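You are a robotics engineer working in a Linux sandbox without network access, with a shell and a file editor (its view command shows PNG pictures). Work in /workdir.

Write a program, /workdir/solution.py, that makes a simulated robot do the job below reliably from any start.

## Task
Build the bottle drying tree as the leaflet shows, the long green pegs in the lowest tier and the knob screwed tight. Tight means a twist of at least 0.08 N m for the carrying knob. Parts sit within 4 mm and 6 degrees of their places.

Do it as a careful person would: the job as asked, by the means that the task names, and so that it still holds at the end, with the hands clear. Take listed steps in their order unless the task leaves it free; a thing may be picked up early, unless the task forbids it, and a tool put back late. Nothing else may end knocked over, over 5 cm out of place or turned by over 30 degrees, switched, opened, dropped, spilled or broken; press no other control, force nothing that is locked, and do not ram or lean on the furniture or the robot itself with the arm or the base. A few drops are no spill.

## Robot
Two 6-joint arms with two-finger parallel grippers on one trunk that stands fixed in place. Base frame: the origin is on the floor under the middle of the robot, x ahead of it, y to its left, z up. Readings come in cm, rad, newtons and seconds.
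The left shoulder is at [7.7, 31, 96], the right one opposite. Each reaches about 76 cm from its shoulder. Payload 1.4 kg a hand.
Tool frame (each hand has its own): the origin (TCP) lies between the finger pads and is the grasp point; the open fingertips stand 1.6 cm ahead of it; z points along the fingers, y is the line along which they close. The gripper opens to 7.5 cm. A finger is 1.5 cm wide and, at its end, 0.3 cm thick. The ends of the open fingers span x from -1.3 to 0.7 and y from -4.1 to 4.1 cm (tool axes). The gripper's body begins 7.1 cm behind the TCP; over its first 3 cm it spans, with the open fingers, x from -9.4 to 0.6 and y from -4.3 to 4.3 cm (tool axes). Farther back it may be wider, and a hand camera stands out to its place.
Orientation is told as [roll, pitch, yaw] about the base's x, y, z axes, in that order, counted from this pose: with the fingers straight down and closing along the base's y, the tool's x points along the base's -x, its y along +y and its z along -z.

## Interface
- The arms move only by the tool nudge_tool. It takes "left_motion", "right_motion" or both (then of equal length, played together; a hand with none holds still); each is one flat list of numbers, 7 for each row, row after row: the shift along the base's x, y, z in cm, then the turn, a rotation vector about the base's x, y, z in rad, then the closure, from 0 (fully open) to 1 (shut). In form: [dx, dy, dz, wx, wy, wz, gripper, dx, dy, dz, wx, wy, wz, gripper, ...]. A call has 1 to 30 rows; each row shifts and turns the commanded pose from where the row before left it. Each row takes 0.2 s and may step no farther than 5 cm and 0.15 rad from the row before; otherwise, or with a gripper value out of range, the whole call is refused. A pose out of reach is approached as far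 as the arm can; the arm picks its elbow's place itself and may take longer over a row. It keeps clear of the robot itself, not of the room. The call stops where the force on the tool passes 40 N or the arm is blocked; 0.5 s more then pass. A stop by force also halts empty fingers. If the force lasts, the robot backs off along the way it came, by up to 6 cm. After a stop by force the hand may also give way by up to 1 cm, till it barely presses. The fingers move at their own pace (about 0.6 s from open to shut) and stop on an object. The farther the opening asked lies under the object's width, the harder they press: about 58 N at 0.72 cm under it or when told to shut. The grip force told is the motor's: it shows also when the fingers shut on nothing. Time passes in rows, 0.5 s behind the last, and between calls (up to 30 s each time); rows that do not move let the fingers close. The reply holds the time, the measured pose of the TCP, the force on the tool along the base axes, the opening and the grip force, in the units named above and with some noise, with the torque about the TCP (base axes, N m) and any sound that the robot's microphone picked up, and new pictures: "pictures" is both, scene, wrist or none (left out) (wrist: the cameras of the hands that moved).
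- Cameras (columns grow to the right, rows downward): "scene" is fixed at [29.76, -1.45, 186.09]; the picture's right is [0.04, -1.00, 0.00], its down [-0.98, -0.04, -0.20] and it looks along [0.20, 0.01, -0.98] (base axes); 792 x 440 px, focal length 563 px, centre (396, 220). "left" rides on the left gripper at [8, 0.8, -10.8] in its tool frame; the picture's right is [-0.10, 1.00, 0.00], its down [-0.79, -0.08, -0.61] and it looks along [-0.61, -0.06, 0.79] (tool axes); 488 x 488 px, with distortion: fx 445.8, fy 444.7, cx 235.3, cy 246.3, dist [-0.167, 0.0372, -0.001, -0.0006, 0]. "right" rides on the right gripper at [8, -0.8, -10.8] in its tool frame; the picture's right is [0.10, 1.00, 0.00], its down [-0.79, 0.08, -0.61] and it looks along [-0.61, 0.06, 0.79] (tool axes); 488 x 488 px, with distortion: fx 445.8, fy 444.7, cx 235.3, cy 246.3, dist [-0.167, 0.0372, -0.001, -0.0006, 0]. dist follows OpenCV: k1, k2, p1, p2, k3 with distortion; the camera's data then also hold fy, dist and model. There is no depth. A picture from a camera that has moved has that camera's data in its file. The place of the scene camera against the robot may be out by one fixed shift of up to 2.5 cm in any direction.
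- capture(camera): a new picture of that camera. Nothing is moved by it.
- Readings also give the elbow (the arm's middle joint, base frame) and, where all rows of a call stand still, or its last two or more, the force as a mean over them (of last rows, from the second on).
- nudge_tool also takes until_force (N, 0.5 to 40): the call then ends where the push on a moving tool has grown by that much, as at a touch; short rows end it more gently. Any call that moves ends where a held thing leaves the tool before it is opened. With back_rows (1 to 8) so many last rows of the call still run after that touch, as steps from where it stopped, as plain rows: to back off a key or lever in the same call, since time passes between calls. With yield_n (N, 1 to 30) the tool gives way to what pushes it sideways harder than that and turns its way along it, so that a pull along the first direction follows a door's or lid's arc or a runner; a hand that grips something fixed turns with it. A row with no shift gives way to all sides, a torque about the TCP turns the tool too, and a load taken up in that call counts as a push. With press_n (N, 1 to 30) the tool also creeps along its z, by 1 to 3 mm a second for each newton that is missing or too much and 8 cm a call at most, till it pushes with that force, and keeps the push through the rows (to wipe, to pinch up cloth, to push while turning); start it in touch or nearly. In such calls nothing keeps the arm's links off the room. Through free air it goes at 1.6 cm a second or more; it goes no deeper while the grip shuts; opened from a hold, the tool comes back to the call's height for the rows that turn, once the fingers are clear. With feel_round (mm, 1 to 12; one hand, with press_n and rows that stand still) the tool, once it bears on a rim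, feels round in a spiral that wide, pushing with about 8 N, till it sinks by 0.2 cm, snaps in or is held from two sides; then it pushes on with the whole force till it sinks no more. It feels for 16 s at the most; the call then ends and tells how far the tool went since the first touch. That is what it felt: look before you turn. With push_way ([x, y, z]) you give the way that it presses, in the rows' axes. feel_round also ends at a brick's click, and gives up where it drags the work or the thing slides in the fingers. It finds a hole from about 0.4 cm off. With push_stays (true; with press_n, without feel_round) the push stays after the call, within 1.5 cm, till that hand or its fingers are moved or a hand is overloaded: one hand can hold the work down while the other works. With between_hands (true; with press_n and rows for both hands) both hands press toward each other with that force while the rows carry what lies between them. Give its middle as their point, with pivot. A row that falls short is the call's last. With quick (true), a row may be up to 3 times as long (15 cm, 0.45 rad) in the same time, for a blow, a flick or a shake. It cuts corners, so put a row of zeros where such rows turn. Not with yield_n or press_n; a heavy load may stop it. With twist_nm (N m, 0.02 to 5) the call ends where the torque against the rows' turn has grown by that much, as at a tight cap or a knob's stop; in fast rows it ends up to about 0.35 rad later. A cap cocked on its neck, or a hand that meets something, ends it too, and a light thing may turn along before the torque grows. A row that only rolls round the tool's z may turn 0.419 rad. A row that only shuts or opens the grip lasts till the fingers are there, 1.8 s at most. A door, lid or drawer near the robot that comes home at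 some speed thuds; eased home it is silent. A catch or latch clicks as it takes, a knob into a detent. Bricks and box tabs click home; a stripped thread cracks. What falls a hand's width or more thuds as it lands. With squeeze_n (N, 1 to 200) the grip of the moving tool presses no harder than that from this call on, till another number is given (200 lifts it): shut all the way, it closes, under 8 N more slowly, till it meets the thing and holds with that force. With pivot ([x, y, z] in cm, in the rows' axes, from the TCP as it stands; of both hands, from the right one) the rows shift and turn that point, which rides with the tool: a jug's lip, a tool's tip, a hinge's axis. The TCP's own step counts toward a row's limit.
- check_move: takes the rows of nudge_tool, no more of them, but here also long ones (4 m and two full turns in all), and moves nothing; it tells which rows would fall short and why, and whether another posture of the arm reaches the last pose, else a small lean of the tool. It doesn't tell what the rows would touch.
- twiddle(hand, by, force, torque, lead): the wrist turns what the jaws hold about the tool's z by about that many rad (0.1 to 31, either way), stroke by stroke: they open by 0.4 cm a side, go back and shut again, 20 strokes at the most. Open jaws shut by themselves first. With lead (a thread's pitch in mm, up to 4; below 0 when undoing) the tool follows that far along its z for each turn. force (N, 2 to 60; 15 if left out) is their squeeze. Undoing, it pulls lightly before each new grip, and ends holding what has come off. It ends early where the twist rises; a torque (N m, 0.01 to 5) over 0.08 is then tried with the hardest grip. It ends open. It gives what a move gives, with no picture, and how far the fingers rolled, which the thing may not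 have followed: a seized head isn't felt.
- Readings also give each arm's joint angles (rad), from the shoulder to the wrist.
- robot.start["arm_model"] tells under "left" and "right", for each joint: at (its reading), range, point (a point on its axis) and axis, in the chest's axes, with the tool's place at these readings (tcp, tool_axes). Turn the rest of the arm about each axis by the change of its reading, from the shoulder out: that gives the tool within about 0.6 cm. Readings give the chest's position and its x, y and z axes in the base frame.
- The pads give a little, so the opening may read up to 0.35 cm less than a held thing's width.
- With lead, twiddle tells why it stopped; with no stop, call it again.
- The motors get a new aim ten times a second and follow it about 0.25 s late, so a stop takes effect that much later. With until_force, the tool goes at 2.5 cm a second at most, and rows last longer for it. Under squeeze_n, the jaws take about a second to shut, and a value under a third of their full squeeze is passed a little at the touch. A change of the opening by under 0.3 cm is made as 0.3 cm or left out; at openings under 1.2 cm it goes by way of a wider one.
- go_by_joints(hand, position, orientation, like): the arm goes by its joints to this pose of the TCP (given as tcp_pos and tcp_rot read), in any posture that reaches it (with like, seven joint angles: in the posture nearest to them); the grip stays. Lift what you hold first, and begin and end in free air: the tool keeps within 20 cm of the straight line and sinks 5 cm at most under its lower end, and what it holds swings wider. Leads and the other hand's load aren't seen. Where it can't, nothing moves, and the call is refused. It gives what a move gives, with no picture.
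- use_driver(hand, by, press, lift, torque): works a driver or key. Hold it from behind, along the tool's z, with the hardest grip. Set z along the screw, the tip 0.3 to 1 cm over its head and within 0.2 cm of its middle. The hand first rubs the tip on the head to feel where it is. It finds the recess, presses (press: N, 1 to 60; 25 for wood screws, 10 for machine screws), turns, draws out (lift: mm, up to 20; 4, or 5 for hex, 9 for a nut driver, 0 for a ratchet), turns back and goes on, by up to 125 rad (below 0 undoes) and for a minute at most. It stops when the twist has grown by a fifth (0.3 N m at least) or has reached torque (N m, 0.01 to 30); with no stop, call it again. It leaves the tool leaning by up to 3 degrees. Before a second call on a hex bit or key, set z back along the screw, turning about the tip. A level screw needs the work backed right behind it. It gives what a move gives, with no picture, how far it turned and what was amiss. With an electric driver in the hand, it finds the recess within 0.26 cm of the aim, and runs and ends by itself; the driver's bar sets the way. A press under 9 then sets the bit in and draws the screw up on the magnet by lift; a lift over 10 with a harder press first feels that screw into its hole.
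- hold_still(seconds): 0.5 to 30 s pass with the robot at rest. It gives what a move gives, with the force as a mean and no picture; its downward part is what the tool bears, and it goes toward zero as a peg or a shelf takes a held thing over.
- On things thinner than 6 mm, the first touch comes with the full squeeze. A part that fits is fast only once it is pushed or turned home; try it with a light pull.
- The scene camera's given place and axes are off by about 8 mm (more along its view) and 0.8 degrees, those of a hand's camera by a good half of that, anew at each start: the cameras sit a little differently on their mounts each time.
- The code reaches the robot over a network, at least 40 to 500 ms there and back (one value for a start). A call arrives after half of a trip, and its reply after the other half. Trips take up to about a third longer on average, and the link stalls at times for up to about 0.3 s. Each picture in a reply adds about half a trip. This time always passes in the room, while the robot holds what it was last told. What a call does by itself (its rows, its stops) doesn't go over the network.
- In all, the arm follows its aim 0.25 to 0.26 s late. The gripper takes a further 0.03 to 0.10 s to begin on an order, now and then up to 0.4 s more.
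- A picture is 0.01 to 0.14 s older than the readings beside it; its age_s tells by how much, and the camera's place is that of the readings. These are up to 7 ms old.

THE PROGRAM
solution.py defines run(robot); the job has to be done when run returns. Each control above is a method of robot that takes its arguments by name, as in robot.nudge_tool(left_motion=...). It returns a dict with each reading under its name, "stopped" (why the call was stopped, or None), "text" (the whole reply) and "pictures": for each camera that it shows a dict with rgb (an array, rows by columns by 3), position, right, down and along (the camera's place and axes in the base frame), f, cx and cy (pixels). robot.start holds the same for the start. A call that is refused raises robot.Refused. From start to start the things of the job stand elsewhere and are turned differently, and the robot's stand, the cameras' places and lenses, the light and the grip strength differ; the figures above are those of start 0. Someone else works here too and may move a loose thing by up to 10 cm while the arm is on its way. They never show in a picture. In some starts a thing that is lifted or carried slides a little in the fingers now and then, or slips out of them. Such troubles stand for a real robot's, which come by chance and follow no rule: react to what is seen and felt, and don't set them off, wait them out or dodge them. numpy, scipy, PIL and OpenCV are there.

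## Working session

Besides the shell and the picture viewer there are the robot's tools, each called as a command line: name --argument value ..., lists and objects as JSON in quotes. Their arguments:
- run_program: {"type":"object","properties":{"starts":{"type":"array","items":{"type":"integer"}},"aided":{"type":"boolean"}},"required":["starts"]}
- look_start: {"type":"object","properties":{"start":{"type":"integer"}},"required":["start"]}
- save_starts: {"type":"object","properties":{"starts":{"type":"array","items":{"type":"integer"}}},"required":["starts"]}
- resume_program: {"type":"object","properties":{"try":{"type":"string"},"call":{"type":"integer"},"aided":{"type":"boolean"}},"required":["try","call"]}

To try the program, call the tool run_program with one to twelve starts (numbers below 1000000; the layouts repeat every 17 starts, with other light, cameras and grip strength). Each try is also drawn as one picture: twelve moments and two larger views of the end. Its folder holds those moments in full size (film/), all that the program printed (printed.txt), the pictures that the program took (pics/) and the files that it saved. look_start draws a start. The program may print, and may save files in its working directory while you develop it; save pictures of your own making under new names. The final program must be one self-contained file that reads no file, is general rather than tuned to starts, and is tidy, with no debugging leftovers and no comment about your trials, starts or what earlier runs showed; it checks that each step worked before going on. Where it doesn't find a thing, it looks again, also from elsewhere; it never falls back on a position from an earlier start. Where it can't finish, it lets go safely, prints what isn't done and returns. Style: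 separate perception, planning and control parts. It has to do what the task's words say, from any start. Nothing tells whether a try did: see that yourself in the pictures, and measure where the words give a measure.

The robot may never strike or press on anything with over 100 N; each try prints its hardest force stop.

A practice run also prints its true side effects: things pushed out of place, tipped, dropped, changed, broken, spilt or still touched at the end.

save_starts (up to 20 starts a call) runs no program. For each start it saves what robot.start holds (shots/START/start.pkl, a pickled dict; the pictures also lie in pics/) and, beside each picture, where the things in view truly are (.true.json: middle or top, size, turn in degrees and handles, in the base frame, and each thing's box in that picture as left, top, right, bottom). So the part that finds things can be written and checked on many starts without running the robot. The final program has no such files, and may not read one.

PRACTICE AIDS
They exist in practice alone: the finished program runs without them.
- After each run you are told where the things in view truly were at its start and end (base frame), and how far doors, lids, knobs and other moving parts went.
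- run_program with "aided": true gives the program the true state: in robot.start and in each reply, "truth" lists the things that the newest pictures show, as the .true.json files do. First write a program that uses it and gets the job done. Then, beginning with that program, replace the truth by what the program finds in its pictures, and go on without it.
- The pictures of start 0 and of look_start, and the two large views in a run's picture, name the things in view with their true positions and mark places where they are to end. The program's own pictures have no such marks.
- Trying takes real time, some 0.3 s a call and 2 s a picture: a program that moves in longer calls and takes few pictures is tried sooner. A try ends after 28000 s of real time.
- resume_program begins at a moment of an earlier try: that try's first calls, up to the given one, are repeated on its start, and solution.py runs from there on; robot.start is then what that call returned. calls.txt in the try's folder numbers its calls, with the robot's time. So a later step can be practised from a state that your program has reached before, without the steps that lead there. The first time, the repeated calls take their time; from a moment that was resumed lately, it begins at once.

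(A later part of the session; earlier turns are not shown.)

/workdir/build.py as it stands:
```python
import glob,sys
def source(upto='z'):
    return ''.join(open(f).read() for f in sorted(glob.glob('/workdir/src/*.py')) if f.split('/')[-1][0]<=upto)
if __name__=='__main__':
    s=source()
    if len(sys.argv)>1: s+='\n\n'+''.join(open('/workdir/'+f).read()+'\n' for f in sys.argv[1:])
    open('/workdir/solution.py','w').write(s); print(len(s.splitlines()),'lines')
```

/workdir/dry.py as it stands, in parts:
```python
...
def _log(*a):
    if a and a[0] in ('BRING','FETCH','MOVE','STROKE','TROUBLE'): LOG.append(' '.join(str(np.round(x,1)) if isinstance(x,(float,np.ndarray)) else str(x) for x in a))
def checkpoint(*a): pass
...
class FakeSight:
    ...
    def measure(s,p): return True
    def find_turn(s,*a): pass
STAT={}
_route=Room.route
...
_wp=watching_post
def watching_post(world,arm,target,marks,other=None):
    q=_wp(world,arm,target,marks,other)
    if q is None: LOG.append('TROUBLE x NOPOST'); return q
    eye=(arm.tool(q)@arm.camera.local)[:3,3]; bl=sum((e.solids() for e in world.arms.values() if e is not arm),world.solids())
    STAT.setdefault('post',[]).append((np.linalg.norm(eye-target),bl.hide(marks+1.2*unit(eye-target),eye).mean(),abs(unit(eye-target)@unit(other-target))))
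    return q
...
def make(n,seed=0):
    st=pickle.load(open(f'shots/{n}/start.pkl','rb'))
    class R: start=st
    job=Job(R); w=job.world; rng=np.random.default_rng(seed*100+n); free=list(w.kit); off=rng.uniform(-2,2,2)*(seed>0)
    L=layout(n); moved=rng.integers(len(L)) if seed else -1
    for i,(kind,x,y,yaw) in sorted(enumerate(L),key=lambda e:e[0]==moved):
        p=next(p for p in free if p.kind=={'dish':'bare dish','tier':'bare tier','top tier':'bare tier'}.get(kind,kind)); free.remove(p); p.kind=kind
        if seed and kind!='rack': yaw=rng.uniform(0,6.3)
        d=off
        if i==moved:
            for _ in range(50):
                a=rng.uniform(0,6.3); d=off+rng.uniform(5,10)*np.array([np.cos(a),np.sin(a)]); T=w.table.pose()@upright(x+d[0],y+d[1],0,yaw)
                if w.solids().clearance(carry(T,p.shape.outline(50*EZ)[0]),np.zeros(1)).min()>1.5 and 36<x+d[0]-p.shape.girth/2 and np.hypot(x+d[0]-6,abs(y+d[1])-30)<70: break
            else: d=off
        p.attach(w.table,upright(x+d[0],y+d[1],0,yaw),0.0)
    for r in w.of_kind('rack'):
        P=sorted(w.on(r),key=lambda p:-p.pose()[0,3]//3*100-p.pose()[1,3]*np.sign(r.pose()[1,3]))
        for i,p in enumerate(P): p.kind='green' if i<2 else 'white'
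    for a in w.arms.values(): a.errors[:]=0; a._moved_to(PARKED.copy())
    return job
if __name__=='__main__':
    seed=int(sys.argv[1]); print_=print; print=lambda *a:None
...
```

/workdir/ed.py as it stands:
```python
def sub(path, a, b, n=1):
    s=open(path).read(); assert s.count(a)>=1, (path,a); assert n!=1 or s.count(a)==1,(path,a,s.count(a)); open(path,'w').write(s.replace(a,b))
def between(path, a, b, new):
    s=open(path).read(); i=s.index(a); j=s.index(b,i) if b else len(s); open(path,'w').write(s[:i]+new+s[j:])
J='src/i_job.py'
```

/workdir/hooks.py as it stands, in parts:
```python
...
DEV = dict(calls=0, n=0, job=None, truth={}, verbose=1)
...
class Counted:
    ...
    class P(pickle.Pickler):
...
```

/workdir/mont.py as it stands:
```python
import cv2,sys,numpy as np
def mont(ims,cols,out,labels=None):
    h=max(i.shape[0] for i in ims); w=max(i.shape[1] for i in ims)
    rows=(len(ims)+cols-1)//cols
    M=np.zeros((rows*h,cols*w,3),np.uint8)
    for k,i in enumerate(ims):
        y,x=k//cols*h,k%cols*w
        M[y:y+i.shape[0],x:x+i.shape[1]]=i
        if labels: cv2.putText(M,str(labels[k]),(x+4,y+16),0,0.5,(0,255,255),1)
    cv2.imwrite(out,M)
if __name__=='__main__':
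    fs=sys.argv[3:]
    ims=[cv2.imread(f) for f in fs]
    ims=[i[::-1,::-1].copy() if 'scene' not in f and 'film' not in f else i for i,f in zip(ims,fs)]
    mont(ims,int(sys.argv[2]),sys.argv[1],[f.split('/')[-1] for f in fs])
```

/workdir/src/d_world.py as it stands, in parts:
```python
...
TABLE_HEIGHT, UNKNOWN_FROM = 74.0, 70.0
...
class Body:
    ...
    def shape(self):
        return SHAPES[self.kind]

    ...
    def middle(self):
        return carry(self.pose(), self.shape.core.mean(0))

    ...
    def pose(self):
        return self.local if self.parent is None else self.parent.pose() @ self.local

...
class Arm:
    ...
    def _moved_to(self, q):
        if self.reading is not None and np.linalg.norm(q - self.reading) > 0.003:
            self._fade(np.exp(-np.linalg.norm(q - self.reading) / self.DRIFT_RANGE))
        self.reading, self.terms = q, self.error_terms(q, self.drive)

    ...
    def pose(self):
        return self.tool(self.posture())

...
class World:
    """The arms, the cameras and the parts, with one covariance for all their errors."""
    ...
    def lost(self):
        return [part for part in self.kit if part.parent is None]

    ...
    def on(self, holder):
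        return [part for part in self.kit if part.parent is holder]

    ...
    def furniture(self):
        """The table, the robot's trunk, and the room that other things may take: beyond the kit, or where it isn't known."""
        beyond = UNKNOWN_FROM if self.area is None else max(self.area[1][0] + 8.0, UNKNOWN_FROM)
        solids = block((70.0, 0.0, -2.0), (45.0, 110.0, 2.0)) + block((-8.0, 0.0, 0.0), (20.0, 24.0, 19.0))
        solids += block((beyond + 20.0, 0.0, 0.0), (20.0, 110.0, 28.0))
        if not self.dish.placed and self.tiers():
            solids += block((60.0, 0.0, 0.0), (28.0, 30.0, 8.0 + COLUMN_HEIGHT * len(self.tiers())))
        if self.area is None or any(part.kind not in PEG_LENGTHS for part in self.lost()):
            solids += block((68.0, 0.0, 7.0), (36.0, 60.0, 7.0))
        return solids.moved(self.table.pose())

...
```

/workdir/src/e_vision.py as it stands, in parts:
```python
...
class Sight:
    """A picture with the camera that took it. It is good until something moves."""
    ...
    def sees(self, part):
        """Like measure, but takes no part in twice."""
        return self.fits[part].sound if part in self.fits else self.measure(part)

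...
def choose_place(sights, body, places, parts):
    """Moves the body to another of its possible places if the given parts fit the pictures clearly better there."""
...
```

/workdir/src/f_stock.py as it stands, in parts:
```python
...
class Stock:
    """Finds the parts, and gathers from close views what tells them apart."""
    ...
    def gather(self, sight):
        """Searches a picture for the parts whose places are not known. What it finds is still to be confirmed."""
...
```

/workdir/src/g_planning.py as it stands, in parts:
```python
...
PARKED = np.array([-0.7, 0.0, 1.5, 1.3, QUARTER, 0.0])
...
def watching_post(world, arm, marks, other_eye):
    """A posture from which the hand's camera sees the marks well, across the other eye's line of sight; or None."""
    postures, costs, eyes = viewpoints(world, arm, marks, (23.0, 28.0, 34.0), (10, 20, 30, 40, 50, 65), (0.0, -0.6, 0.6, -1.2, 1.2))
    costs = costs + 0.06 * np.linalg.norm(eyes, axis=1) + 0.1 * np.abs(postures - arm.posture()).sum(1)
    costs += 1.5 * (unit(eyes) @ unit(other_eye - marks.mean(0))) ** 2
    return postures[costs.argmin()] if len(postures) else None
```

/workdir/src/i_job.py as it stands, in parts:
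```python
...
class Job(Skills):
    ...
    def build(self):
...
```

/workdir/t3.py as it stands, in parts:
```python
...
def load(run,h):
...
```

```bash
            self.jolt(base, 0.2, 0.015)
        raise Trouble(f"the {part.kind} doesn't go in")

    def sink(self, hand, part, base, seat):
        """Takes a part that has been started down its seat, the knob onto its thread. Tells how high it still stands."""
        arm, helper, depth, is_knob = hand.arm, self.other(hand), FITTINGS[part.kind].depth, part.kind == "knob"
        for beyond in (0.2, 0.5):
            if is_knob:
                pivot = part.pose()[:3, 3]
                angle = self.plan.free_turn(arm, pivot, arm.pose(), [part])
                hand.glide(arc(pivot, arm.pose(), -angle, [1.0], -beyond * EZ)[0, 0], 1.2, free=False)
            else:
                hand.glide(base.pose() @ seat @ shift(-EZ * beyond) @ inv(part.local), 0.4, free=False)
            self.jolt(base, 0.3, 0.02)
            base_seen = self.see_held(hand, part, [helper, hand] if is_knob else [helper], base)
            place = inv(base.pose() @ seat) @ part.pose()
            height, aside = place[2, 3], np.hypot(*carry(place, EZ * depth)[:2])
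            _log("BOTTOM", place[:3, 3] * 10, aside * 10, base_seen)
            if aside > 0.8 or height > depth - STARTED:
                raise Trouble(f"the {part.kind} has missed its seat", base)
            if is_knob or height < 0.25:
                break
        return height

    def insert(self, hand, part, base, seat):
        """Carries the held part to its seat, puts it in, and looks whether it sits there."""
        helper, mouth = self.other(hand), seat @ shift(EZ * FITTINGS[part.kind].depth)
        hover = base.pose() @ mouth @ shift(EZ * HOVER) @ inv(part.local)
        self.go(hand, hand.arm.solve(hover))
        try:
            self.enter(hand, part, base, mouth)
            height = self.sink(hand, part, base, seat)
        except Trouble:
            out = (base.pose() @ mouth)[:3, 2]
            hand.glide(shift(out * np.dot(out, gap(hover, hand.arm.pose())[:3])) @ hand.arm.pose(), 0.7, free=False)
            raise
        hand.open_to(hand.grips.opening)
        part.settle(base, seat, spread_of(0.04, 0.15, 0.02, 0.03 * ("tier" in part.kind)), height * (part.kind == "knob"))
        self.doubted.add(part)
        self.withdraw(hand)
        self.jolt(base, 0.15, 0.01)
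        if any([self.look(each, part).sees(part) for each in (helper, hand)]):
            self.doubted.remove(part)
        _log("SEATED", _name(part), part not in self.doubted, base.kind, part.misfit() * [10, 10, 10, 57, 57, 57])
        self.park(helper, hand)

    # ----- moving the tree, and screwing -----

    def move_tree(self, angle, drift):
        """Turns and shifts the tree on the table by its uppermost tier, as far as one easy stroke goes."""
        dish = self.world.dish
        for angle, drift in [(share * np.clip(angle, -QUARTER, QUARTER), share * drift) for share in (1.0, 0.7, 0.5, 0.3)]:
            grasp = self.plan.turning(angle, drift)
            if grasp and grasp.cost < 3 * EASY:
                break
        if grasp is None:
            raise Trouble("the tree can't be moved")
        _log("MOVE", np.degrees(angle), drift, grasp.arm.side, grasp.cost)
        hand, arm, tier = self.reach_for(grasp), grasp.arm, grasp.part
        self.shut(hand, tier)
        self.doubted.update(self.world.strays())
        shares = eased(max(abs(angle) / 0.08, np.linalg.norm(drift) / 0.7))
        hand.follow(arm.solve(arc(dish.pose()[:3, 3], arm.pose(), angle, shares, drift)[0]), free=False)
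        dish.local = shift(drift) @ dish.local @ spin(EZ * angle)
        dish.loosen(spread_of(0.4 + 0.04 * np.linalg.norm(drift), 0.0, 0.0, 0.07))
        tier.loosen(spread_of(0.02, 0.1, 0.005, 0.04))
        self.withdraw(hand)
        if not self.look(hand, tier).sees(tier):
            self.doubted.add(dish)
        self.park(hand)

    def follow_tree(self, hand, knob, sweep):
        """Measures the tree after a stroke on its knob. Tells how far it has turned along, and whether the knob was seen."""
        dish, before = self.world.dish, heading(self.world.dish.pose())
        for tier in self.world.tiers():
            tier.settle(tier.parent, tier.seat, spread_of(0.03, 0.03, 0.008, 0.02))
        self.jolt(dish, 0.4, 0.0)
        knob.loosen(spread_of(0.02, 0.05, 0.005, 0.0))
        sights = [self.rig.sight("scene"), self.rig.sight(hand.side)]
        measure_tree(sights, -np.arange(0.0, sweep + 0.1, 0.1))
        return wrap(before - heading(dish.pose())), sights[1].measure(knob)

    def screw(self, knob):
        """Turns the knob down stroke by stroke, till it twists far harder than it has to or takes the tree along."""
        stroke = self.plan.stroke(knob)
        if stroke is None:
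            raise Trouble("the knob can't be reached for turning")
        grasp, sweep = stroke
        _log("STROKE", grasp.arm.side, np.degrees(sweep), np.degrees(np.arccos(-grasp.tool[2, 2])), grasp.cost)
        first = pose(knob.pose()[:3, :3]) @ grasp.tool
        hand, idle, signs, blind = self.reach_for(grasp), [], 0, 0

        def tool_at(angle, sink=0.0):
            return shift(knob.pose()[:3, 3] - sink * EZ) @ spin(-EZ * angle) @ first

        for _ in range(int(2.0 * STUD_HEIGHT / THREAD_PITCH * 2 * np.pi / sweep)):
            if np.linalg.norm(gap(tool_at(0.0), hand.arm.pose())[:3]) > 0.3:
                hand.glide(tool_at(0.0))
            self.shut(hand, knob, KNOB_SQUEEZE)
            hand.glide(tool_at(sweep, 0.2), 1.5, free=False)
            twist = hand.twist() - np.median(idle or [0.05])
            idle += [hand.twist()] if knob.misfit()[2] > THREAD_PITCH else []
            hand.open_to(grasp.grips.opening)
            hand.glide(tool_at(0.0), 1.8)
            followed, seen = self.follow_tree(hand, knob, sweep)
            signs = signs + 1 if twist > 2 * TIGHT_TWIST or followed > 0.3 * sweep else 0
            blind = 0 if seen else blind + 1
            _log("SCREW", round(knob.misfit()[2] * 10, 2), "twist", round(twist, 2), "followed", round(np.degrees(followed), 1), signs, blind)
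            if signs == 2 or blind == 3:
                break
        self.withdraw(hand)
        self.park(hand)
        if signs < 2:
            raise Trouble("the knob hasn't come tight", knob)


# =============================================================================
# The job
# =============================================================================

MOST_STEPS, MOST_SETBACKS = 90, 6
MOST_SHIFT, MOST_TILT = 0.4, np.radians(6)
SEARCH_PLACES = [(x, y) for y in (-42.0, -15.0, 15.0, 42.0) for x in (42.0, 66.0)]
NAMES = {"green": "long green peg", "white": "short white peg"}


class Job(Skills):
    def __init__(self, robot):
        super().__init__(robot)
        self.sought, self.searched_from = set(), {side: [] for side in SIDES}
        self.calibrated, self.homings, self.tight, self.done = False, 0, False, False

    # ----- knowing where everything is -----

    def take_stock(self):
        """Makes sure of where everything stands, looking again from elsewhere for what is missing."""
        world, stock = self.world, self.stock
        self.park(*self.hands)
        sight = self.rig.sight("scene")
        stock.check(sight)
        stock.gather(sight)
        self.inspect()
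        if self.plan.setbacks or not self.sought.issuperset(world.lost()):
            self.search()
        self.sought = set(world.lost())
        self.park(*self.hands)
        missing = [part.kind for part in world.lost() if part.kind not in PEG_LENGTHS]
        if missing:
            raise Trouble("not found: " + ", ".join(missing))
        stock.conclude()

    def calibrate(self):
        """Learns how the arms and their cameras differ from their readings, in views of the kit from all round."""
        for hand in self.hands:
            list(self.tour(hand, carry(self.world.dish.pose(), [4 * EZ]), 6, (30.0, 38.0, 46.0), (35, 50, 65, 80), []))
        self.calibrated = True

    def views_of(self, part):
        """Close views of a part from several sides."""
        marks = carry(part.pose(), part.shape.core[::len(part.shape.core) // 8 + 1])
        elevations = (35, 45, 55) if part.parent is self.world.table else (20, 35, 50, 65)
        for hand in self.hands_for(part.middle()):
            yield from self.tour(hand, marks, 3, np.array([23.0, 27.0, 33.0]) + 0.6 * part.shape.girth, elevations, [])

    def inspect(self):
        """Looks at the parts that are newly found or in doubt, and gives up those that are not there."""
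        world, stock = self.world, self.stock
        while True:
            parts = [part for part in world.parts if part in self.doubted or part in stock.finds]
            if not parts:
                return
            part = min(parts, key=lambda part: (part is not world.dish, len(world.under(part)), part.middle()[1]))
            needed, misses = 2 if part in stock.finds else 1, 0
            for sight in self.views_of(part):
                self.doubted -= {each for each in parts if sight.sees(each)}
                needed, misses = needed - stock.confirms(sight, part), misses + sight.misses(part)
                _log("   view", _name(part), round(stock.sureness(sight.fits[part], part), 2) if sight.sees(part) else None)
                if not needed or misses == 3:
                    break
            self.doubted.discard(part)
            _log("INSPECTED", DEV["calls"], _name(part), "needed", needed, "misses", misses, part.middle(), part.pose()[:3, 2])
            if needed and part in stock.finds:
                stock.reject(part)
            elif needed and misses > 1 and (part.parent is world.table or not world.seated_on(part)):
                part.lose()
            elif part is world.dish and not self.calibrated:
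                self.calibrate()
            stock.finds.pop(part, None)

    def search(self):
        """Looks over the table with the hands' cameras, first where the missing parts were last."""
        world = self.world
        hints = [np.clip(part.middle()[:2], (42.0, -50.0), (70.0, 50.0)) for part in world.lost()][:1]
        places = sorted(SEARCH_PLACES, key=lambda place: np.linalg.norm(place - sum(hints)))
        in_dish = [(world.dish.middle()[:2], rank) for rank in (0, 1) if world.dish.placed and world.area]
        for place, rank in [(hint, 0) for hint in hints] + in_dish + [(place, 0) for place in places + hints]:
            marks = np.array([[*place, TABLE_HEIGHT + 2.0]])
            hand = self.hands_for(marks[0])[rank]
            for sight in self.tour(hand, marks, len(world.lost()[:1]), (36.0, 44.0, 52.0), (45, 55, 65, 80), self.searched_from[hand.side]):
                self.stock.gather(sight)
                self.inspect()

    # ----- building -----

    def deliver(self, hand):
        """Seats what the hand holds; puts it by if it isn't its turn, or if that can't be done from this grip."""
        world, part, wanted = self.world, self.world.held_by(hand.arm), self.plan.wanted()
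        goals = []
        if wanted and wanted[0] == part.kind and hand.grips.central and hand.holds_fast() and self.plan.setbacks % 3 < 2:
            goals.append(wanted[1:])
        if part.kind in PEG_LENGTHS:
            racks = sorted(world.of_kind("rack"), key=lambda rack: np.linalg.norm(rack.middle() - hand.arm.chain.root))
            goals += [(rack, world.free_seats(rack)) for rack in racks]
        for base, seats in goals:
            seat = self.plan.seating(part, hand.grips, base, seats)
            if seat is not None:
                return self.insert(hand, part, base, seat)
        self.set_down(hand, part)

    def clear_up(self):
        """Takes up a stray part, or turns the tree to get at one. Tells whether either could be done."""
        world, grasp = self.world, self.plan.salvage()
        _log("STRAY", DEV["calls"], [(_name(part), part.parent.kind) for part in world.strays()], grasp and (round(grasp.cost, 2), _name(grasp.part), grasp.arm.side, round(np.degrees(np.arccos(-grasp.tool[2, 2]))), grasp.grips.width))
        if grasp:
            self.deliver(self.pick(grasp))
            return True
        near = any(np.linalg.norm(part.middle() - world.dish.middle()) < 2 * DISH_RADIUS for part in world.strays())
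        angle = self.plan.turn_for(self.plan.salvage, None) if near and world.tiers() else 0.0
        if angle:
            self.move_tree(angle, np.zeros(3))
        return bool(angle)

    def bring(self, kind, base, seats):
        """Takes the next part, or first turns the tree or fetches the part where that makes it easier."""
        world, plan = self.world, self.plan
        parts = [part for part in world.of_kind(kind) if part not in world.tree() + world.strays()]
        picks = plan.picks(parts)
        grasp = plan.transfer(picks, base, seats)
        _log("BRING", kind, grasp and (round(grasp.cost, 2), _name(grasp.part), grasp.arm.side, round(np.degrees(np.arccos(-grasp.tool[2, 2])))))
        if kind in PEG_LENGTHS and (grasp is None or grasp.cost > EASY):
            angle = plan.turn_for(lambda: plan.transfer(picks, base, seats), grasp)
            if angle:
                return self.move_tree(angle, np.clip(plan.way_home(), -2.0, 2.0))
        if grasp is None:
            picks = plan.picks(parts, anyhow=True)
            grasp = plan.transfer(picks, base, seats) if kind in PEG_LENGTHS else plan.fetching(picks)
            _log("FETCH", grasp and (_name(grasp.part), grasp.arm.side, grasp.cost, grasp.grips.width))
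        if grasp is None:
            raise Trouble(f"no {NAMES.get(kind, kind)} can be found and brought to the tree", *world.strays())
        self.deliver(self.pick(grasp))

    def tighten(self):
        """Screws the knob tight, and has every part of the tree measured anew."""
        tree = self.world.tree()
        self.screw(self.world.of_kind("knob")[0])
        self.tight, self.doubted = True, set(tree)
        for part in tree[1:]:
            part.settle(part.parent, part.seat, spread_of(0.05, 0.15, 0.015, 0.02 * ("tier" in part.kind)))

    def step(self):
        """Does the next thing that the leaflet asks for."""
        world, plan = self.world, self.plan
        self.take_stock()
        holder = next((hand for hand in self.hands if world.held_by(hand.arm)), None)
        self.tight = self.tight and world.of_kind("knob")[0] in world.tree()
        if holder:
            self.deliver(holder)
        elif world.strays() and self.clear_up():
            return
        elif world.tiers() and self.homings < 3 and np.linalg.norm(plan.way_home()) > 3.5:
            self.homings += 1
            self.move_tree(0.0, plan.way_home())
        elif plan.wanted():
            self.bring(*plan.wanted())
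        elif not self.tight:
            self.tighten()
        else:
            self.done = True
            for part in self.world.tree()[1:]:
                _log("FINAL", _name(part), part.misfit() * [10, 10, 10, 57, 57, 57])

    def recover(self, trouble):
        """After trouble: notes what is in doubt or has left the fingers, and frees a hand that is round something."""
        world = self.world
        self.doubted.update(each for part in trouble.parts for each in [*world.under(part), part])
        for hand in self.hands:
            part = world.held_by(hand.arm)
            if part and hand.open_to(0.0) < PEG_RADIUS:
                part.lose()
                hand.grips = None
                self.doubted.update(each for each in world.parts if each.shape.girth > 2 and np.linalg.norm(each.middle() - part.middle()) < 20)
            elif part is None and hand.grips:
                self.withdraw(hand)

    def build(self):
        trouble = None
        for _ in range(MOST_STEPS):
            try:
                if trouble:
                    self.recover(trouble)
                self.step()
                trouble, self.plan.setbacks = None, 0
                checkpoint(self, "step")
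            except Trouble as setback:
                print("Setback:", setback)
                _log("TROUBLE", DEV["calls"], setback)
                trouble, self.plan.setbacks = setback, self.plan.setbacks + 1
                checkpoint(self, "trouble")
            if self.done or self.plan.setbacks > MOST_SETBACKS:
                break

    def let_go(self):
        """Puts down what a hand still holds, and takes both hands clear."""
        with contextlib.suppress(Trouble):
            self.recover(Trouble("the job is given up"))
            for hand in self.hands:
                if self.world.held_by(hand.arm):
                    self.set_down(hand, self.world.held_by(hand.arm))
        for hand in self.hands:
            with contextlib.suppress(Trouble):
                self.park(hand)

    def shortfalls(self):
        """What isn't done, as far as the robot has seen."""
        tree = self.world.tree()[1:]
        left = collections.Counter(NAMES.get(part.kind, part.kind) for part in self.world.kit[1:] if part.kind != "rack" and part not in tree)
        faults = [f"{count} x {name} not on the tree" for name, count in left.items()]
        faults += [f"a {NAMES.get(part.kind, part.kind)} sits badly" for part in tree
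                   if np.linalg.norm(part.misfit()[:3]) > MOST_SHIFT or np.linalg.norm(part.misfit()[3:5]) > MOST_TILT]
        return faults + ([] if self.tight else ["the knob is not screwed tight"])


def run(robot):
    job = Job(robot)
    job.build()
    job.let_go()
    faults = job.shortfalls()
    print("Not done: " + "; ".join(faults) if faults else "The tree is built and the knob is tight.")
''')
h=open('hooks.py').read()
h=h.replace("s.start = robot.start\n","s.start = robot.start; s.Refused = robot.Refused\n")
h=h.replace("def measure(self, part, spread=None):","def measure(self, part, sighted=False):").replace("_measure(self, part, spread)","_measure(self, part, sighted)")
i=h.index("_adopt = Sight.adopt"); j=h.index("def report(job)")
h=h[:i]+h[j:]
open('hooks.py','w').write(h)
open('x2.py','w').write('''_run = run
def run(robot):
    _run(Counted(robot))
''')
E
python3 build.py hooks.py x2.py && python3 -m pyflakes solution.py 2>/dev/null | head; python3 -c "exec(open('solution.py').read())"
```

```text
2466 lines
```

```bash
cd /workdir && python3 - <<'E'
from ed import *
sub('src/d_world.py','''        beyond = UNKNOWN_FROM if self.area is None else max(self.area[1][0] + 8.0, UNKNOWN_FROM)
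''','''        beyond = max([part.middle()[0] + 8.0 for part in self.on(self.table)] + [UNKNOWN_FROM])
''')
sub(J,'0.6 * part.shape.girth, elevations','0.6 * min(part.shape.girth, 10.0), elevations')
sub(J,'''            marks = np.array([[*place, TABLE_HEIGHT + 2.0]])
''','''            if not world.lost():
                return
            marks = np.array([[*place, TABLE_HEIGHT + 2.0]])
''')
sub(J,'len(world.lost()[:1])','1')
E
cat > t31.py <<'E'
import build, json, pickle, glob, sys, time
exec(build.source('z')); DEV={'calls':0}; LOG=[]
def _log(*a): LOG.append(a)
def _name(p): return p.kind
np.set_printoptions(precision=2,suppress=True,linewidth=170)
Ls=pickle.load(open('layouts.pkl','rb')); S=[]
for d in sorted(glob.glob('shots/*'),key=lambda d:int(d.split('/')[1]))[int(sys.argv[1])::2]:
    st=pickle.load(open(d+'/start.pkl','rb')); LOG.clear(); t0=time.time()
    w=World(st); s=Sight(w,w.scene_camera,st['pictures']['scene']); k=Stock(w); k.gather(s); L=Ls[int(d[6:])%17]
    bad=[(p.kind,p.pose()[:2,3].round().tolist(),a[3]) for p,a in zip(w.on(w.table),LOG) if min(np.linalg.norm(p.pose()[:2,3]-x[1:3]) for x in L if p.kind.split()[-1] in x[0])>5]
    S+=[a[3] for a in LOG]
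    if bad or w.lost(): print(d,int(d[6:])%17,'lost',[p.kind for p in w.lost()],'bad',bad,round(time.time()-t0),flush=True)
print(np.percentile(S,[0,1,5,25,50]))
E
export OMP_NUM_THREADS=1 OPENBLAS_NUM_THREADS=1; python3 t31.py 0 > v/o0.txt 2>&1 & python3 t31.py 1 > v/o1.txt 2>&1; wait; cat v/o0.txt v/o1.txt
```

```text
shots/4 4 lost ['bare dish'] bad [] 3
shots/106 4 lost ['bare dish'] bad [] 3
shots/118 16 lost ['bare tier'] bad [] 4
shots/140 4 lost ['bare tier'] bad [] 4
[1.37 1.49 1.53 1.58 1.62]
shots/13 13 lost ['bare tier'] bad [] 4
shots/101 16 lost ['rack'] bad [] 3
shots/105 3 lost ['rack'] bad [] 3
shots/107 5 lost [] bad [('knob', [27.0, 20.0], np.float64(1.53))] 4
shots/111 9 lost ['rack', 'bare tier'] bad [] 3
shots/115 13 lost ['bare tier'] bad [] 3
shots/123 4 lost ['bare dish'] bad [] 3
shots/129 10 lost ['bare dish'] bad [] 3
shots/135 16 lost ['bare dish'] bad [] 3
shots/139 3 lost ['bare tier'] bad [] 3
shots/143 7 lost ['bare dish', 'rack', 'rack', 'bare tier', 'bare tier', 'bare tier', 'knob'] bad [] 0
shots/145 9 lost ['knob'] bad [] 3
shots/157 4 lost ['bare dish', 'bare tier'] bad [] 3
[1.45 1.49 1.53 1.58 1.62]
```

```bash
cd /workdir && python3 - <<'E'
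import cv2
from mont import mont
S=[4,13,101,105,107,129,135,145,157]
mont([cv2.resize(cv2.imread(f'shots/{s}/pics/000_scene.png'),None,fx=0.6,fy=0.6,interpolation=cv2.INTER_AREA) for s in S],3,'v/a.png',S)
E
```

```text
(no output)
```

View /workdir/v/a.png

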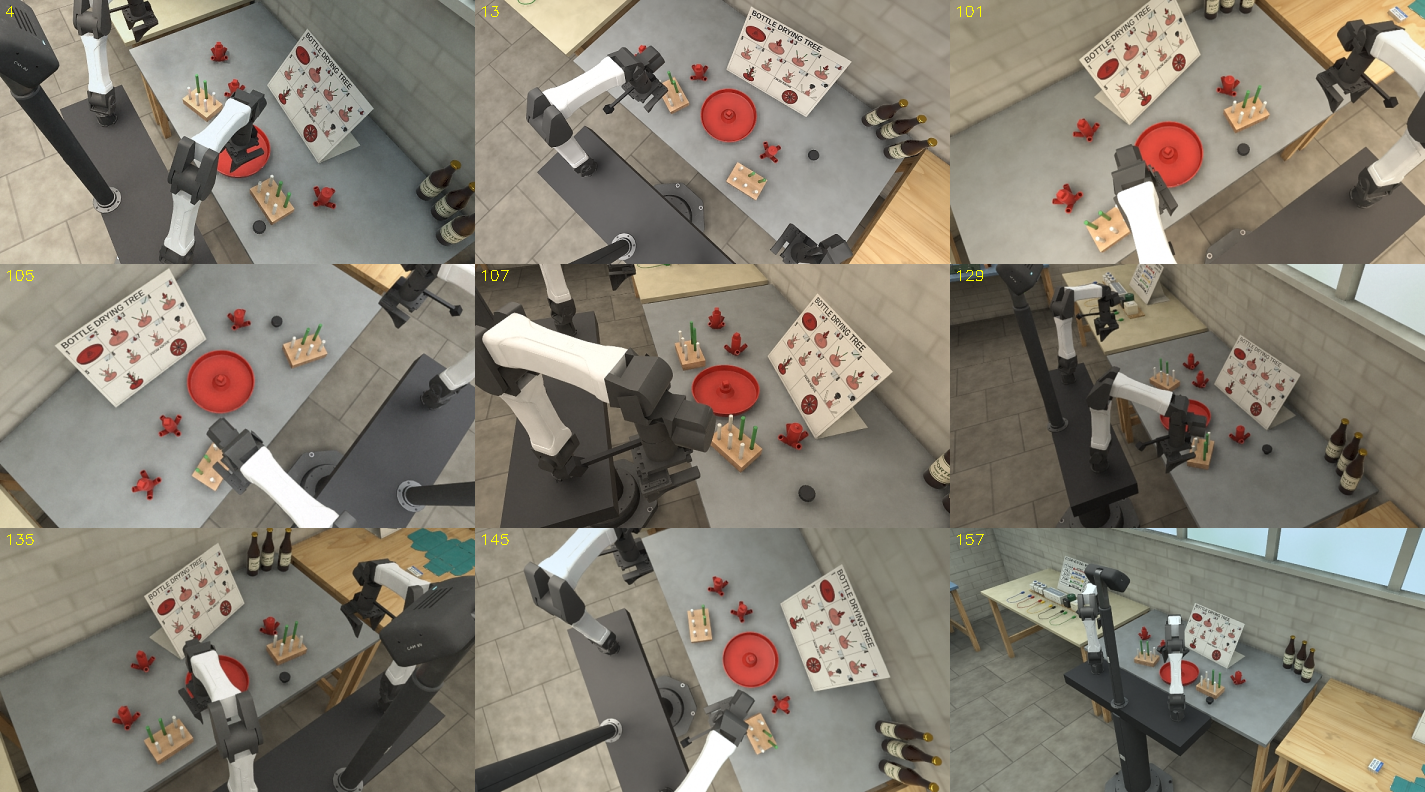

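```bash
cd /workdir && python3 - <<'E'
from ed import *
F='dry.py'
sub(F,"('BRING','FETCH','MOVE','STROKE','TROUBLE')","('BRING','FETCH','MOVE','STROKE','TROUBLE','STRAY','DOWN','DROP')")
sub(F,"    def find_turn(s,*a): pass\n","    def sees(s,p): return True\ndef choose_place(*a): pass\n")
sub(F,"""def watching_post(world,arm,target,marks,other=None):
    q=_wp(world,arm,target,marks,other)""","""def watching_post(world,arm,marks,other):
    q=_wp(world,arm,marks,other); target=marks.mean(0)""")
sub(F,"    class R: start=st\n","    class R: start=st; Refused=KeyError\n")
sub(F,"    for a in w.arms.values(): a.errors[:]=0; a._moved_to(PARKED.copy())\n","    for a in w.arms.values(): a.errors[:]=0; a._moved_to(PARKED.copy())\n    P=np.array([p.local[:2,3] for p in w.on(w.table)]); w.area=P.min(0),P.max(0)\n")
E
export OMP_NUM_THREADS=1 OPENBLAS_NUM_THREADS=1; python3 dry.py 0 0 2 4 6 8 10 12 14 16 > v/o0.txt 2>&1 & python3 dry.py 0 1 3 5 7 9 11 13 15 > v/o1.txt 2>&1; wait; cat v/o0.txt v/o1.txt | cut -c1-260
```

```text
== 0/0 tight=True moves=5 rows=4445 slack=0.18 home=[52. -5.] apart=4.9 post=[28.   0.4  0.3] cpu=7 ["FETCH ('top_tier17', 'right', np.float64(2.9326828546206043), 1.9)", 'STROKE 75.0'] maxcost 1.31 ['NOPOST']
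== 2/0 tight=True moves=5 rows=4355 slack=0.19 home=[51.  0.] apart=5.4 post=[34.    0.4   0.28] cpu=6 ['STROKE 75.0'] maxcost 1.15 []
== 4/0 tight=True moves=5 rows=4411 slack=0.10 home=[49.  0.] apart=4.8 post=[34.    0.4   0.43] cpu=7 ['STROKE 75.0'] maxcost 1.88 []
== 6/0 tight=True moves=5 rows=4377 slack=0.06 home=[51. -1.] apart=4.9 post=[28.    0.4   0.25] cpu=6 ['STROKE 75.0'] maxcost 2.7 []
== 8/0 tight=True moves=5 rows=4372 slack=0.07 home=[50. -2.] apart=5.1 post=[34.    0.4   0.35] cpu=6 ['STROKE 75.0'] maxcost 0.83 []
== 10/0 tight=True moves=6 rows=4526 slack=0.07 home=[51. -2.] apart=5.0 post=[28.    0.4   0.31] cpu=7 ['STROKE 75.0'] maxcost 2.87 []
== 12/0 tight=True moves=4 rows=4260 slack=0.19 home=[49.  0.] apart=4.3 post=[34.    0.4   0.41] cpu=6 ['STROKE 75.0'] maxcost 0.77 []
== 14/0 tight=True moves=6 rows=4518 slack=0.17 home=[50.  2.] apart=4.7 post=[28.    0.4   0.24] cpu=7 ['STROKE 75.0'] maxcost 1.07 []
== 16/0 tight=True moves=5 rows=4427 slack=0.10 home=[49.  0.] apart=4.5 post=[34.    0.4   0.34] cpu=11 ['STROKE 75.0'] maxcost 1.12 []
== 1/0 tight=True moves=6 rows=4507 slack=0.06 home=[49.  0.] apart=4.7 post=[28.    0.4   0.26] cpu=6 ['STROKE 75.0'] maxcost 1.48 []
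== 3/0 tight=True moves=5 rows=4377 slack=0.16 home=[49.  0.] apart=5.0 post=[34.    0.4   0.43] cpu=6 ['STROKE 75.0'] maxcost 1.44 []
== 5/0 tight=True moves=6 rows=4467 slack=0.04 home=[52. -6.] apart=5.4 post=[34.    0.4   0.36] cpu=6 ['STROKE 75.0'] maxcost 0.73 []
== 7/0 tight=True moves=5 rows=4517 slack=0.07 home=[49.  0.] apart=4.8 post=[34.    0.4   0.34] cpu=7 ["FETCH ('top_tier17', 'right', np.float64(2.7555824836412617), 1.9)", 'STROKE 75.0'] maxcost 0.88 []
== 9/0 tight=True moves=5 rows=4330 slack=0.01 home=[49.  0.] apart=4.8 post=[34.    0.4   0.39] cpu=7 ['STROKE 75.0'] maxcost 1.49 []
== 11/0 tight=True moves=3 rows=4123 slack=0.19 home=[49.  0.] apart=5.2 post=[34.    0.4   0.28] cpu=6 ['STROKE 75.0'] maxcost 1.11 []
== 13/0 tight=True moves=4 rows=4297 slack=0.19 home=[50.  3.] apart=4.8 post=[34.   0.4  0.3] cpu=7 ['STROKE 75.0'] maxcost 1.12 []
== 15/0 tight=True moves=6 rows=4469 slack=0.07 home=[54.  4.] apart=4.4 post=[28.   0.4  0.3] cpu=8 ['STROKE 75.0'] maxcost 1.58 []
```

```bash
cd /workdir && grep -B3 -A1 NOPOST dry/0_0.txt; sed -i 's/viewpoints(world, arm, marks, (23.0, 28.0, 34.0), (10/viewpoints(world, arm, marks, (23.0, 28.0, 34.0, 42.0), (10/' src/g_planning.py; python3 dry.py 0 0 | cut -c1-250; python3 build.py hooks.py x2.py
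```

```text
BRING top tier (np.float64(0.21), 'top_tier17', 'right', 45)
BRING white (np.float64(0.08), 'white11', 'right', 10)
BRING white (np.float64(0.23), 'white9', 'right', 20)
TROUBLE x NOPOST
BRING white None
== 0/0 tight=True moves=5 rows=4489 slack=0.18 home=[52. -5.] apart=4.9 post=[42.   0.4  0.3] cpu=9 ["FETCH ('top_tier17', 'right', np.float64(2.9326828546206043), 1.9)", 'STROKE 75.0'] maxcost 1.31 []
2468 lines
```

run_program --starts '[143,107,17,129]' --aided true

```text
start 143: the program ran to its end; ended at 2278 s after 803 calls; force stops 0; side effects: none; picture: runs/023_start143/film.png
truly, at the start (base frame, cm): drip dish middle [55.9, -3.8, 76.7], turned -83.0 degrees; long bottle peg middle [46.3, -33.7, 81.3], turned -105.0 degrees; long bottle peg middle [47.5, -29.3, 81.3], turned -105.0 degrees; tree tier middle [68.2, 39.4, 78.7], turned 101.0 degrees; short bottle peg middle [41.7, -32.5, 79.5], turned -105.0 degrees; short bottle peg middle [42.8, -28.1, 79.5], turned -105.0 degrees; short bottle peg middle [44.0, -23.6, 79.5], turned -105.0 degrees; short bottle peg middle [48.7, -24.8, 79.5], turned -105.0 degrees; short bottle peg middle [40.6, 20.7, 79.5], turned -104.0 degrees; short bottle peg middle [41.7, 25.2, 79.5], turned -104.0 degrees; short bottle peg middle [45.2, 19.6, 79.5], turned -104.0 degrees; peg block middle [45.2, -28.7, 75.6], turned -105.0 degrees; peg block middle [44.0, 24.6, 75.6], turned -104.0 degrees
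truly, at the end (base frame, cm): drip dish middle [49.9, 1.8, 76.7], turned -75.0 degrees; tree tier middle [49.9, 1.8, 89.7], turned -33.0 degrees; long bottle peg middle [51.6, -5.0, 84.1], turned -100.0 degrees; long bottle peg middle [56.7, 3.4, 84.1], turned -178.0 degrees; short bottle peg middle [44.2, 0.7, 97.8], turned 172.0 degrees; short bottle peg middle [48.8, 7.6, 97.8], turned 39.0 degrees; short bottle peg middle [55.6, 2.9, 97.8], turned 34.0 degrees; short bottle peg middle [45.0, 5.0, 90.3], turned -148.0 degrees; top tier middle [49.9, 1.8, 96.9], turned -80.0 degrees; short bottle peg middle [51.0, -3.9, 97.8], turned 21.0 degrees; short bottle peg middle [46.7, -3.1, 90.3], turned -9.0 degrees; short bottle peg middle [53.1, 6.7, 90.3], turned 151.0 degrees; carrying knob middle [49.9, 1.8, 101.7], turned -2.0 degrees; peg block middle [45.0, -28.6, 75.6], turned -105.0 degrees
The tree is built and the knob is tight.

start 107: the program ran to its end; ended at 1838 s after 771 calls; force stops 0; side effects: none; picture: runs/023_start107/film.png
truly, at the start (base frame, cm): drip dish middle [57.1, -7.0, 76.7], turned 88.0 degrees; tree tier middle [68.9, 13.5, 78.7], turned -102.0 degrees; long bottle peg middle [55.9, -33.7, 81.3], turned -65.0 degrees; long bottle peg middle [54.0, -29.5, 81.3], turned -65.0 degrees; long bottle peg middle [52.4, 20.6, 81.3], turned -91.0 degrees; long bottle peg middle [52.3, 16.0, 81.3], turned -91.0 degrees; tree tier middle [67.1, 33.4, 78.7], turned 27.0 degrees; short bottle peg middle [51.6, -35.7, 79.5], turned -65.0 degrees; short bottle peg middle [49.6, -31.6, 79.5], turned -65.0 degrees; short bottle peg middle [47.7, -27.4, 79.5], turned -65.0 degrees; short bottle peg middle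 [52.0, -25.4, 79.5], turned -65.0 degrees; top tier middle [70.2, -33.5, 78.4], turned -98.0 degrees; short bottle peg middle [47.4, 11.5, 79.5], turned -91.0 degrees; short bottle peg middle [47.5, 16.1, 79.5], turned -91.0 degrees; short bottle peg middle [47.6, 20.7, 79.5], turned -91.0 degrees; short bottle peg middle [52.2, 11.4, 79.5], turned -91.0 degrees
truly, at the end (base frame, cm): drip dish middle [52.6, -3.9, 76.7], turned 125.0 degrees; tree tier middle [52.6, -3.9, 89.7], turned 167.0 degrees; long bottle peg middle [46.8, -7.9, 84.1], turned 73.0 degrees; long bottle peg middle [56.4, -9.8, 84.1], turned -33.0 degrees; long bottle peg middle [58.5, -0.1, 84.1], turned -128.0 degrees; long bottle peg middle [48.8, 1.9, 84.1], turned 9.0 degrees; tree tier middle [52.6, -3.9, 82.2], turned 34.0 degrees; short bottle peg middle [51.3, -9.6, 90.3], turned -37.0 degrees; short bottle peg middle [49.6, 1.1, 97.8], turned -136.0 degrees; short bottle peg middle [47.6, -6.9, 97.8], turned -104.0 degrees; short bottle peg middle [46.9, -2.7, 90.3], turned -116.0 degrees; top tier middle [52.6, -3.9, 96.9], turned -149.0 degrees; short bottle peg middle [58.3, -5.3, 90.3], turned -145.0 degrees; short bottle peg middle [57.6, -1.0, 97.8], turned 176.0 degrees; short bottle peg middle [55.7, -8.9, 97.8], turned 103.0 degrees; carrying knob middle [52.6, -3.9, 101.7], turned 170.0 degrees
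The tree is built and the knob is tight.

start 17: the program ran to its end; ended at 2115 s after 808 calls; force stops 0; side effects: none; picture: runs/023_start17/film.png
truly, at the start (base frame, cm): drip dish middle [56.1, -7.5, 76.7], turned 72.0 degrees; tree tier middle [69.5, 17.6, 78.7], turned -54.0 degrees; long bottle peg middle [53.5, -36.5, 81.3], turned -75.0 degrees; long bottle peg middle [52.4, -32.1, 81.3], turned -75.0 degrees; long bottle peg middle [51.6, 22.1, 81.3], turned -84.0 degrees; long bottle peg middle [52.1, 17.5, 81.3], turned -84.0 degrees; tree tier middle [56.8, 36.3, 78.7], turned 174.0 degrees; short bottle peg middle [48.9, -37.7, 79.5], turned -75.0 degrees; short bottle peg middle [47.7, -33.3, 79.5], turned -75.0 degrees; short bottle peg middle [46.6, -28.8, 79.5], turned -75.0 degrees; short bottle peg middle [51.2, -27.6, 79.5], turned -75.0 degrees; top tier middle [80.9, -36.1, 78.4], turned 134.0 degrees; short bottle peg middle [47.8, 12.4, 79.5], turned -84.0 degrees; short bottle peg middle [47.3, 17.0, 79.5], turned -84.0 degrees; short bottle peg middle [46.8, 21.5, 79.5], turned -84.0 degrees; short bottle peg middle [52.6, 12.9, 79.5], turned -84.0 degrees
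truly, at the end (base frame, cm): drip dish middle [52.4, -2.0, 76.7], turned -87.0 degrees; tree tier middle [52.4, -2.0, 89.7], turned -135.0 degrees; long bottle peg middle [52.2, 5.0, 84.1], turned 168.0 degrees; long bottle peg middle [45.4, -2.2, 84.1], turned -167.0 degrees; long bottle peg middle [52.5, -9.0, 84.1], turned 114.0 degrees; long bottle peg middle [59.4, -1.8, 84.1], turned 116.0 degrees; tree tier middle [52.4, -2.0, 82.2], turned 1.0 degrees; short bottle peg middle [58.2, -2.1, 97.8], turned 113.0 degrees; short bottle peg middle [52.6, 3.8, 97.8], turned 154.0 degrees; short bottle peg middle [46.5, -1.8, 97.8], turned -158.0 degrees; short bottle peg middle [48.3, 2.2, 90.3], turned -177.0 degrees; top tier middle [52.4, -2.0, 96.9], turned -2.0 degrees; short bottle peg middle [56.5, -6.2, 90.3], turned 179.0 degrees; short bottle peg middle [48.2, -6.1, 90.3], turned 93.0 degrees; short bottle peg middle [52.2, -7.9, 97.8], turned 12.0 degrees; short bottle peg middle [56.5, 2.1, 90.3], turned 145.0 degrees
Setback: the tier is not seen where it was
solution.py:1999: RuntimeWarning: invalid value encountered in arccos
  _log("DOWN", _name(part), place[:3, 3], np.degrees(np.arccos(place[2, 2])))
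The tree is built and the knob is tight.

start 129: the program ran to its end; ended at 1882 s after 782 calls; force stops 0; side effects: none; picture: runs/023_start129/film.png
truly, at the start (base frame, cm): drip dish middle [51.8, -8.6, 76.7], turned -90.0 degrees; tree tier middle [70.5, 11.9, 78.7], turned -5.0 degrees; long bottle peg middle [47.2, -37.7, 81.3], turned -128.0 degrees; long bottle peg middle [50.0, -34.1, 81.3], turned -128.0 degrees; long bottle peg middle [53.8, 26.5, 81.3], turned -65.0 degrees; long bottle peg middle [55.7, 22.3, 81.3], turned -65.0 degrees; tree tier middle [73.3, 29.5, 78.7], turned -104.0 degrees; short bottle peg middle [43.4, -34.7, 79.5], turned -128.0 degrees; short bottle peg middle [46.3, -31.1, 79.5], turned -128.0 degrees; short bottle peg middle [49.1, -27.5, 79.5], turned -128.0 degrees; short bottle peg middle [52.9, -30.4, 79.5], turned -128.0 degrees; top tier middle [68.2, -31.6, 78.4], turned 160.0 degrees; short bottle peg middle [53.2, 16.1, 79.5], turned -65.0 degrees; short bottle peg middle [51.3, 20.3, 79.5], turned -65.0 degrees; short bottle peg middle [49.4, 24.5, 79.5], turned -65.0 degrees; short bottle peg middle [57.6, 18.1, 79.5], turned -65.0 degrees
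truly, at the end (base frame, cm): drip dish middle [49.0, -0.1, 76.7], turned 6.0 degrees; tree tier middle [49.0, -0.1, 89.7], turned 48.0 degrees; long bottle peg middle [56.0, 0.4, 84.1], turned -34.0 degrees; long bottle peg middle [48.5, 6.9, 84.1], turned -37.0 degrees; long bottle peg middle [42.0, -0.6, 84.1], turned 70.0 degrees; tree tier middle [49.0, -0.1, 82.2], turned -85.0 degrees; short bottle peg middle [53.4, -3.9, 90.3], turned -125.0 degrees; short bottle peg middle [49.3, -5.9, 97.8], turned -149.0 degrees; short bottle peg middle [45.1, -4.4, 90.3], turned -63.0 degrees; top tier middle [49.0, -0.1, 96.9], turned -177.0 degrees; short bottle peg middle [52.9, 4.3, 90.3], turned -55.0 degrees; short bottle peg middle [48.8, 5.7, 97.8], turned -93.0 degrees; short bottle peg middle [54.9, 0.2, 97.8], turned -166.0 degrees; short bottle peg middle [44.7, 3.8, 90.3], turned -100.0 degrees; carrying knob middle [49.0, -0.1, 101.7], turned -161.0 degrees; peg block middle [48.0, -32.4, 75.6], turned -128.0 degrees
The tree is built and the knob is tight.
```

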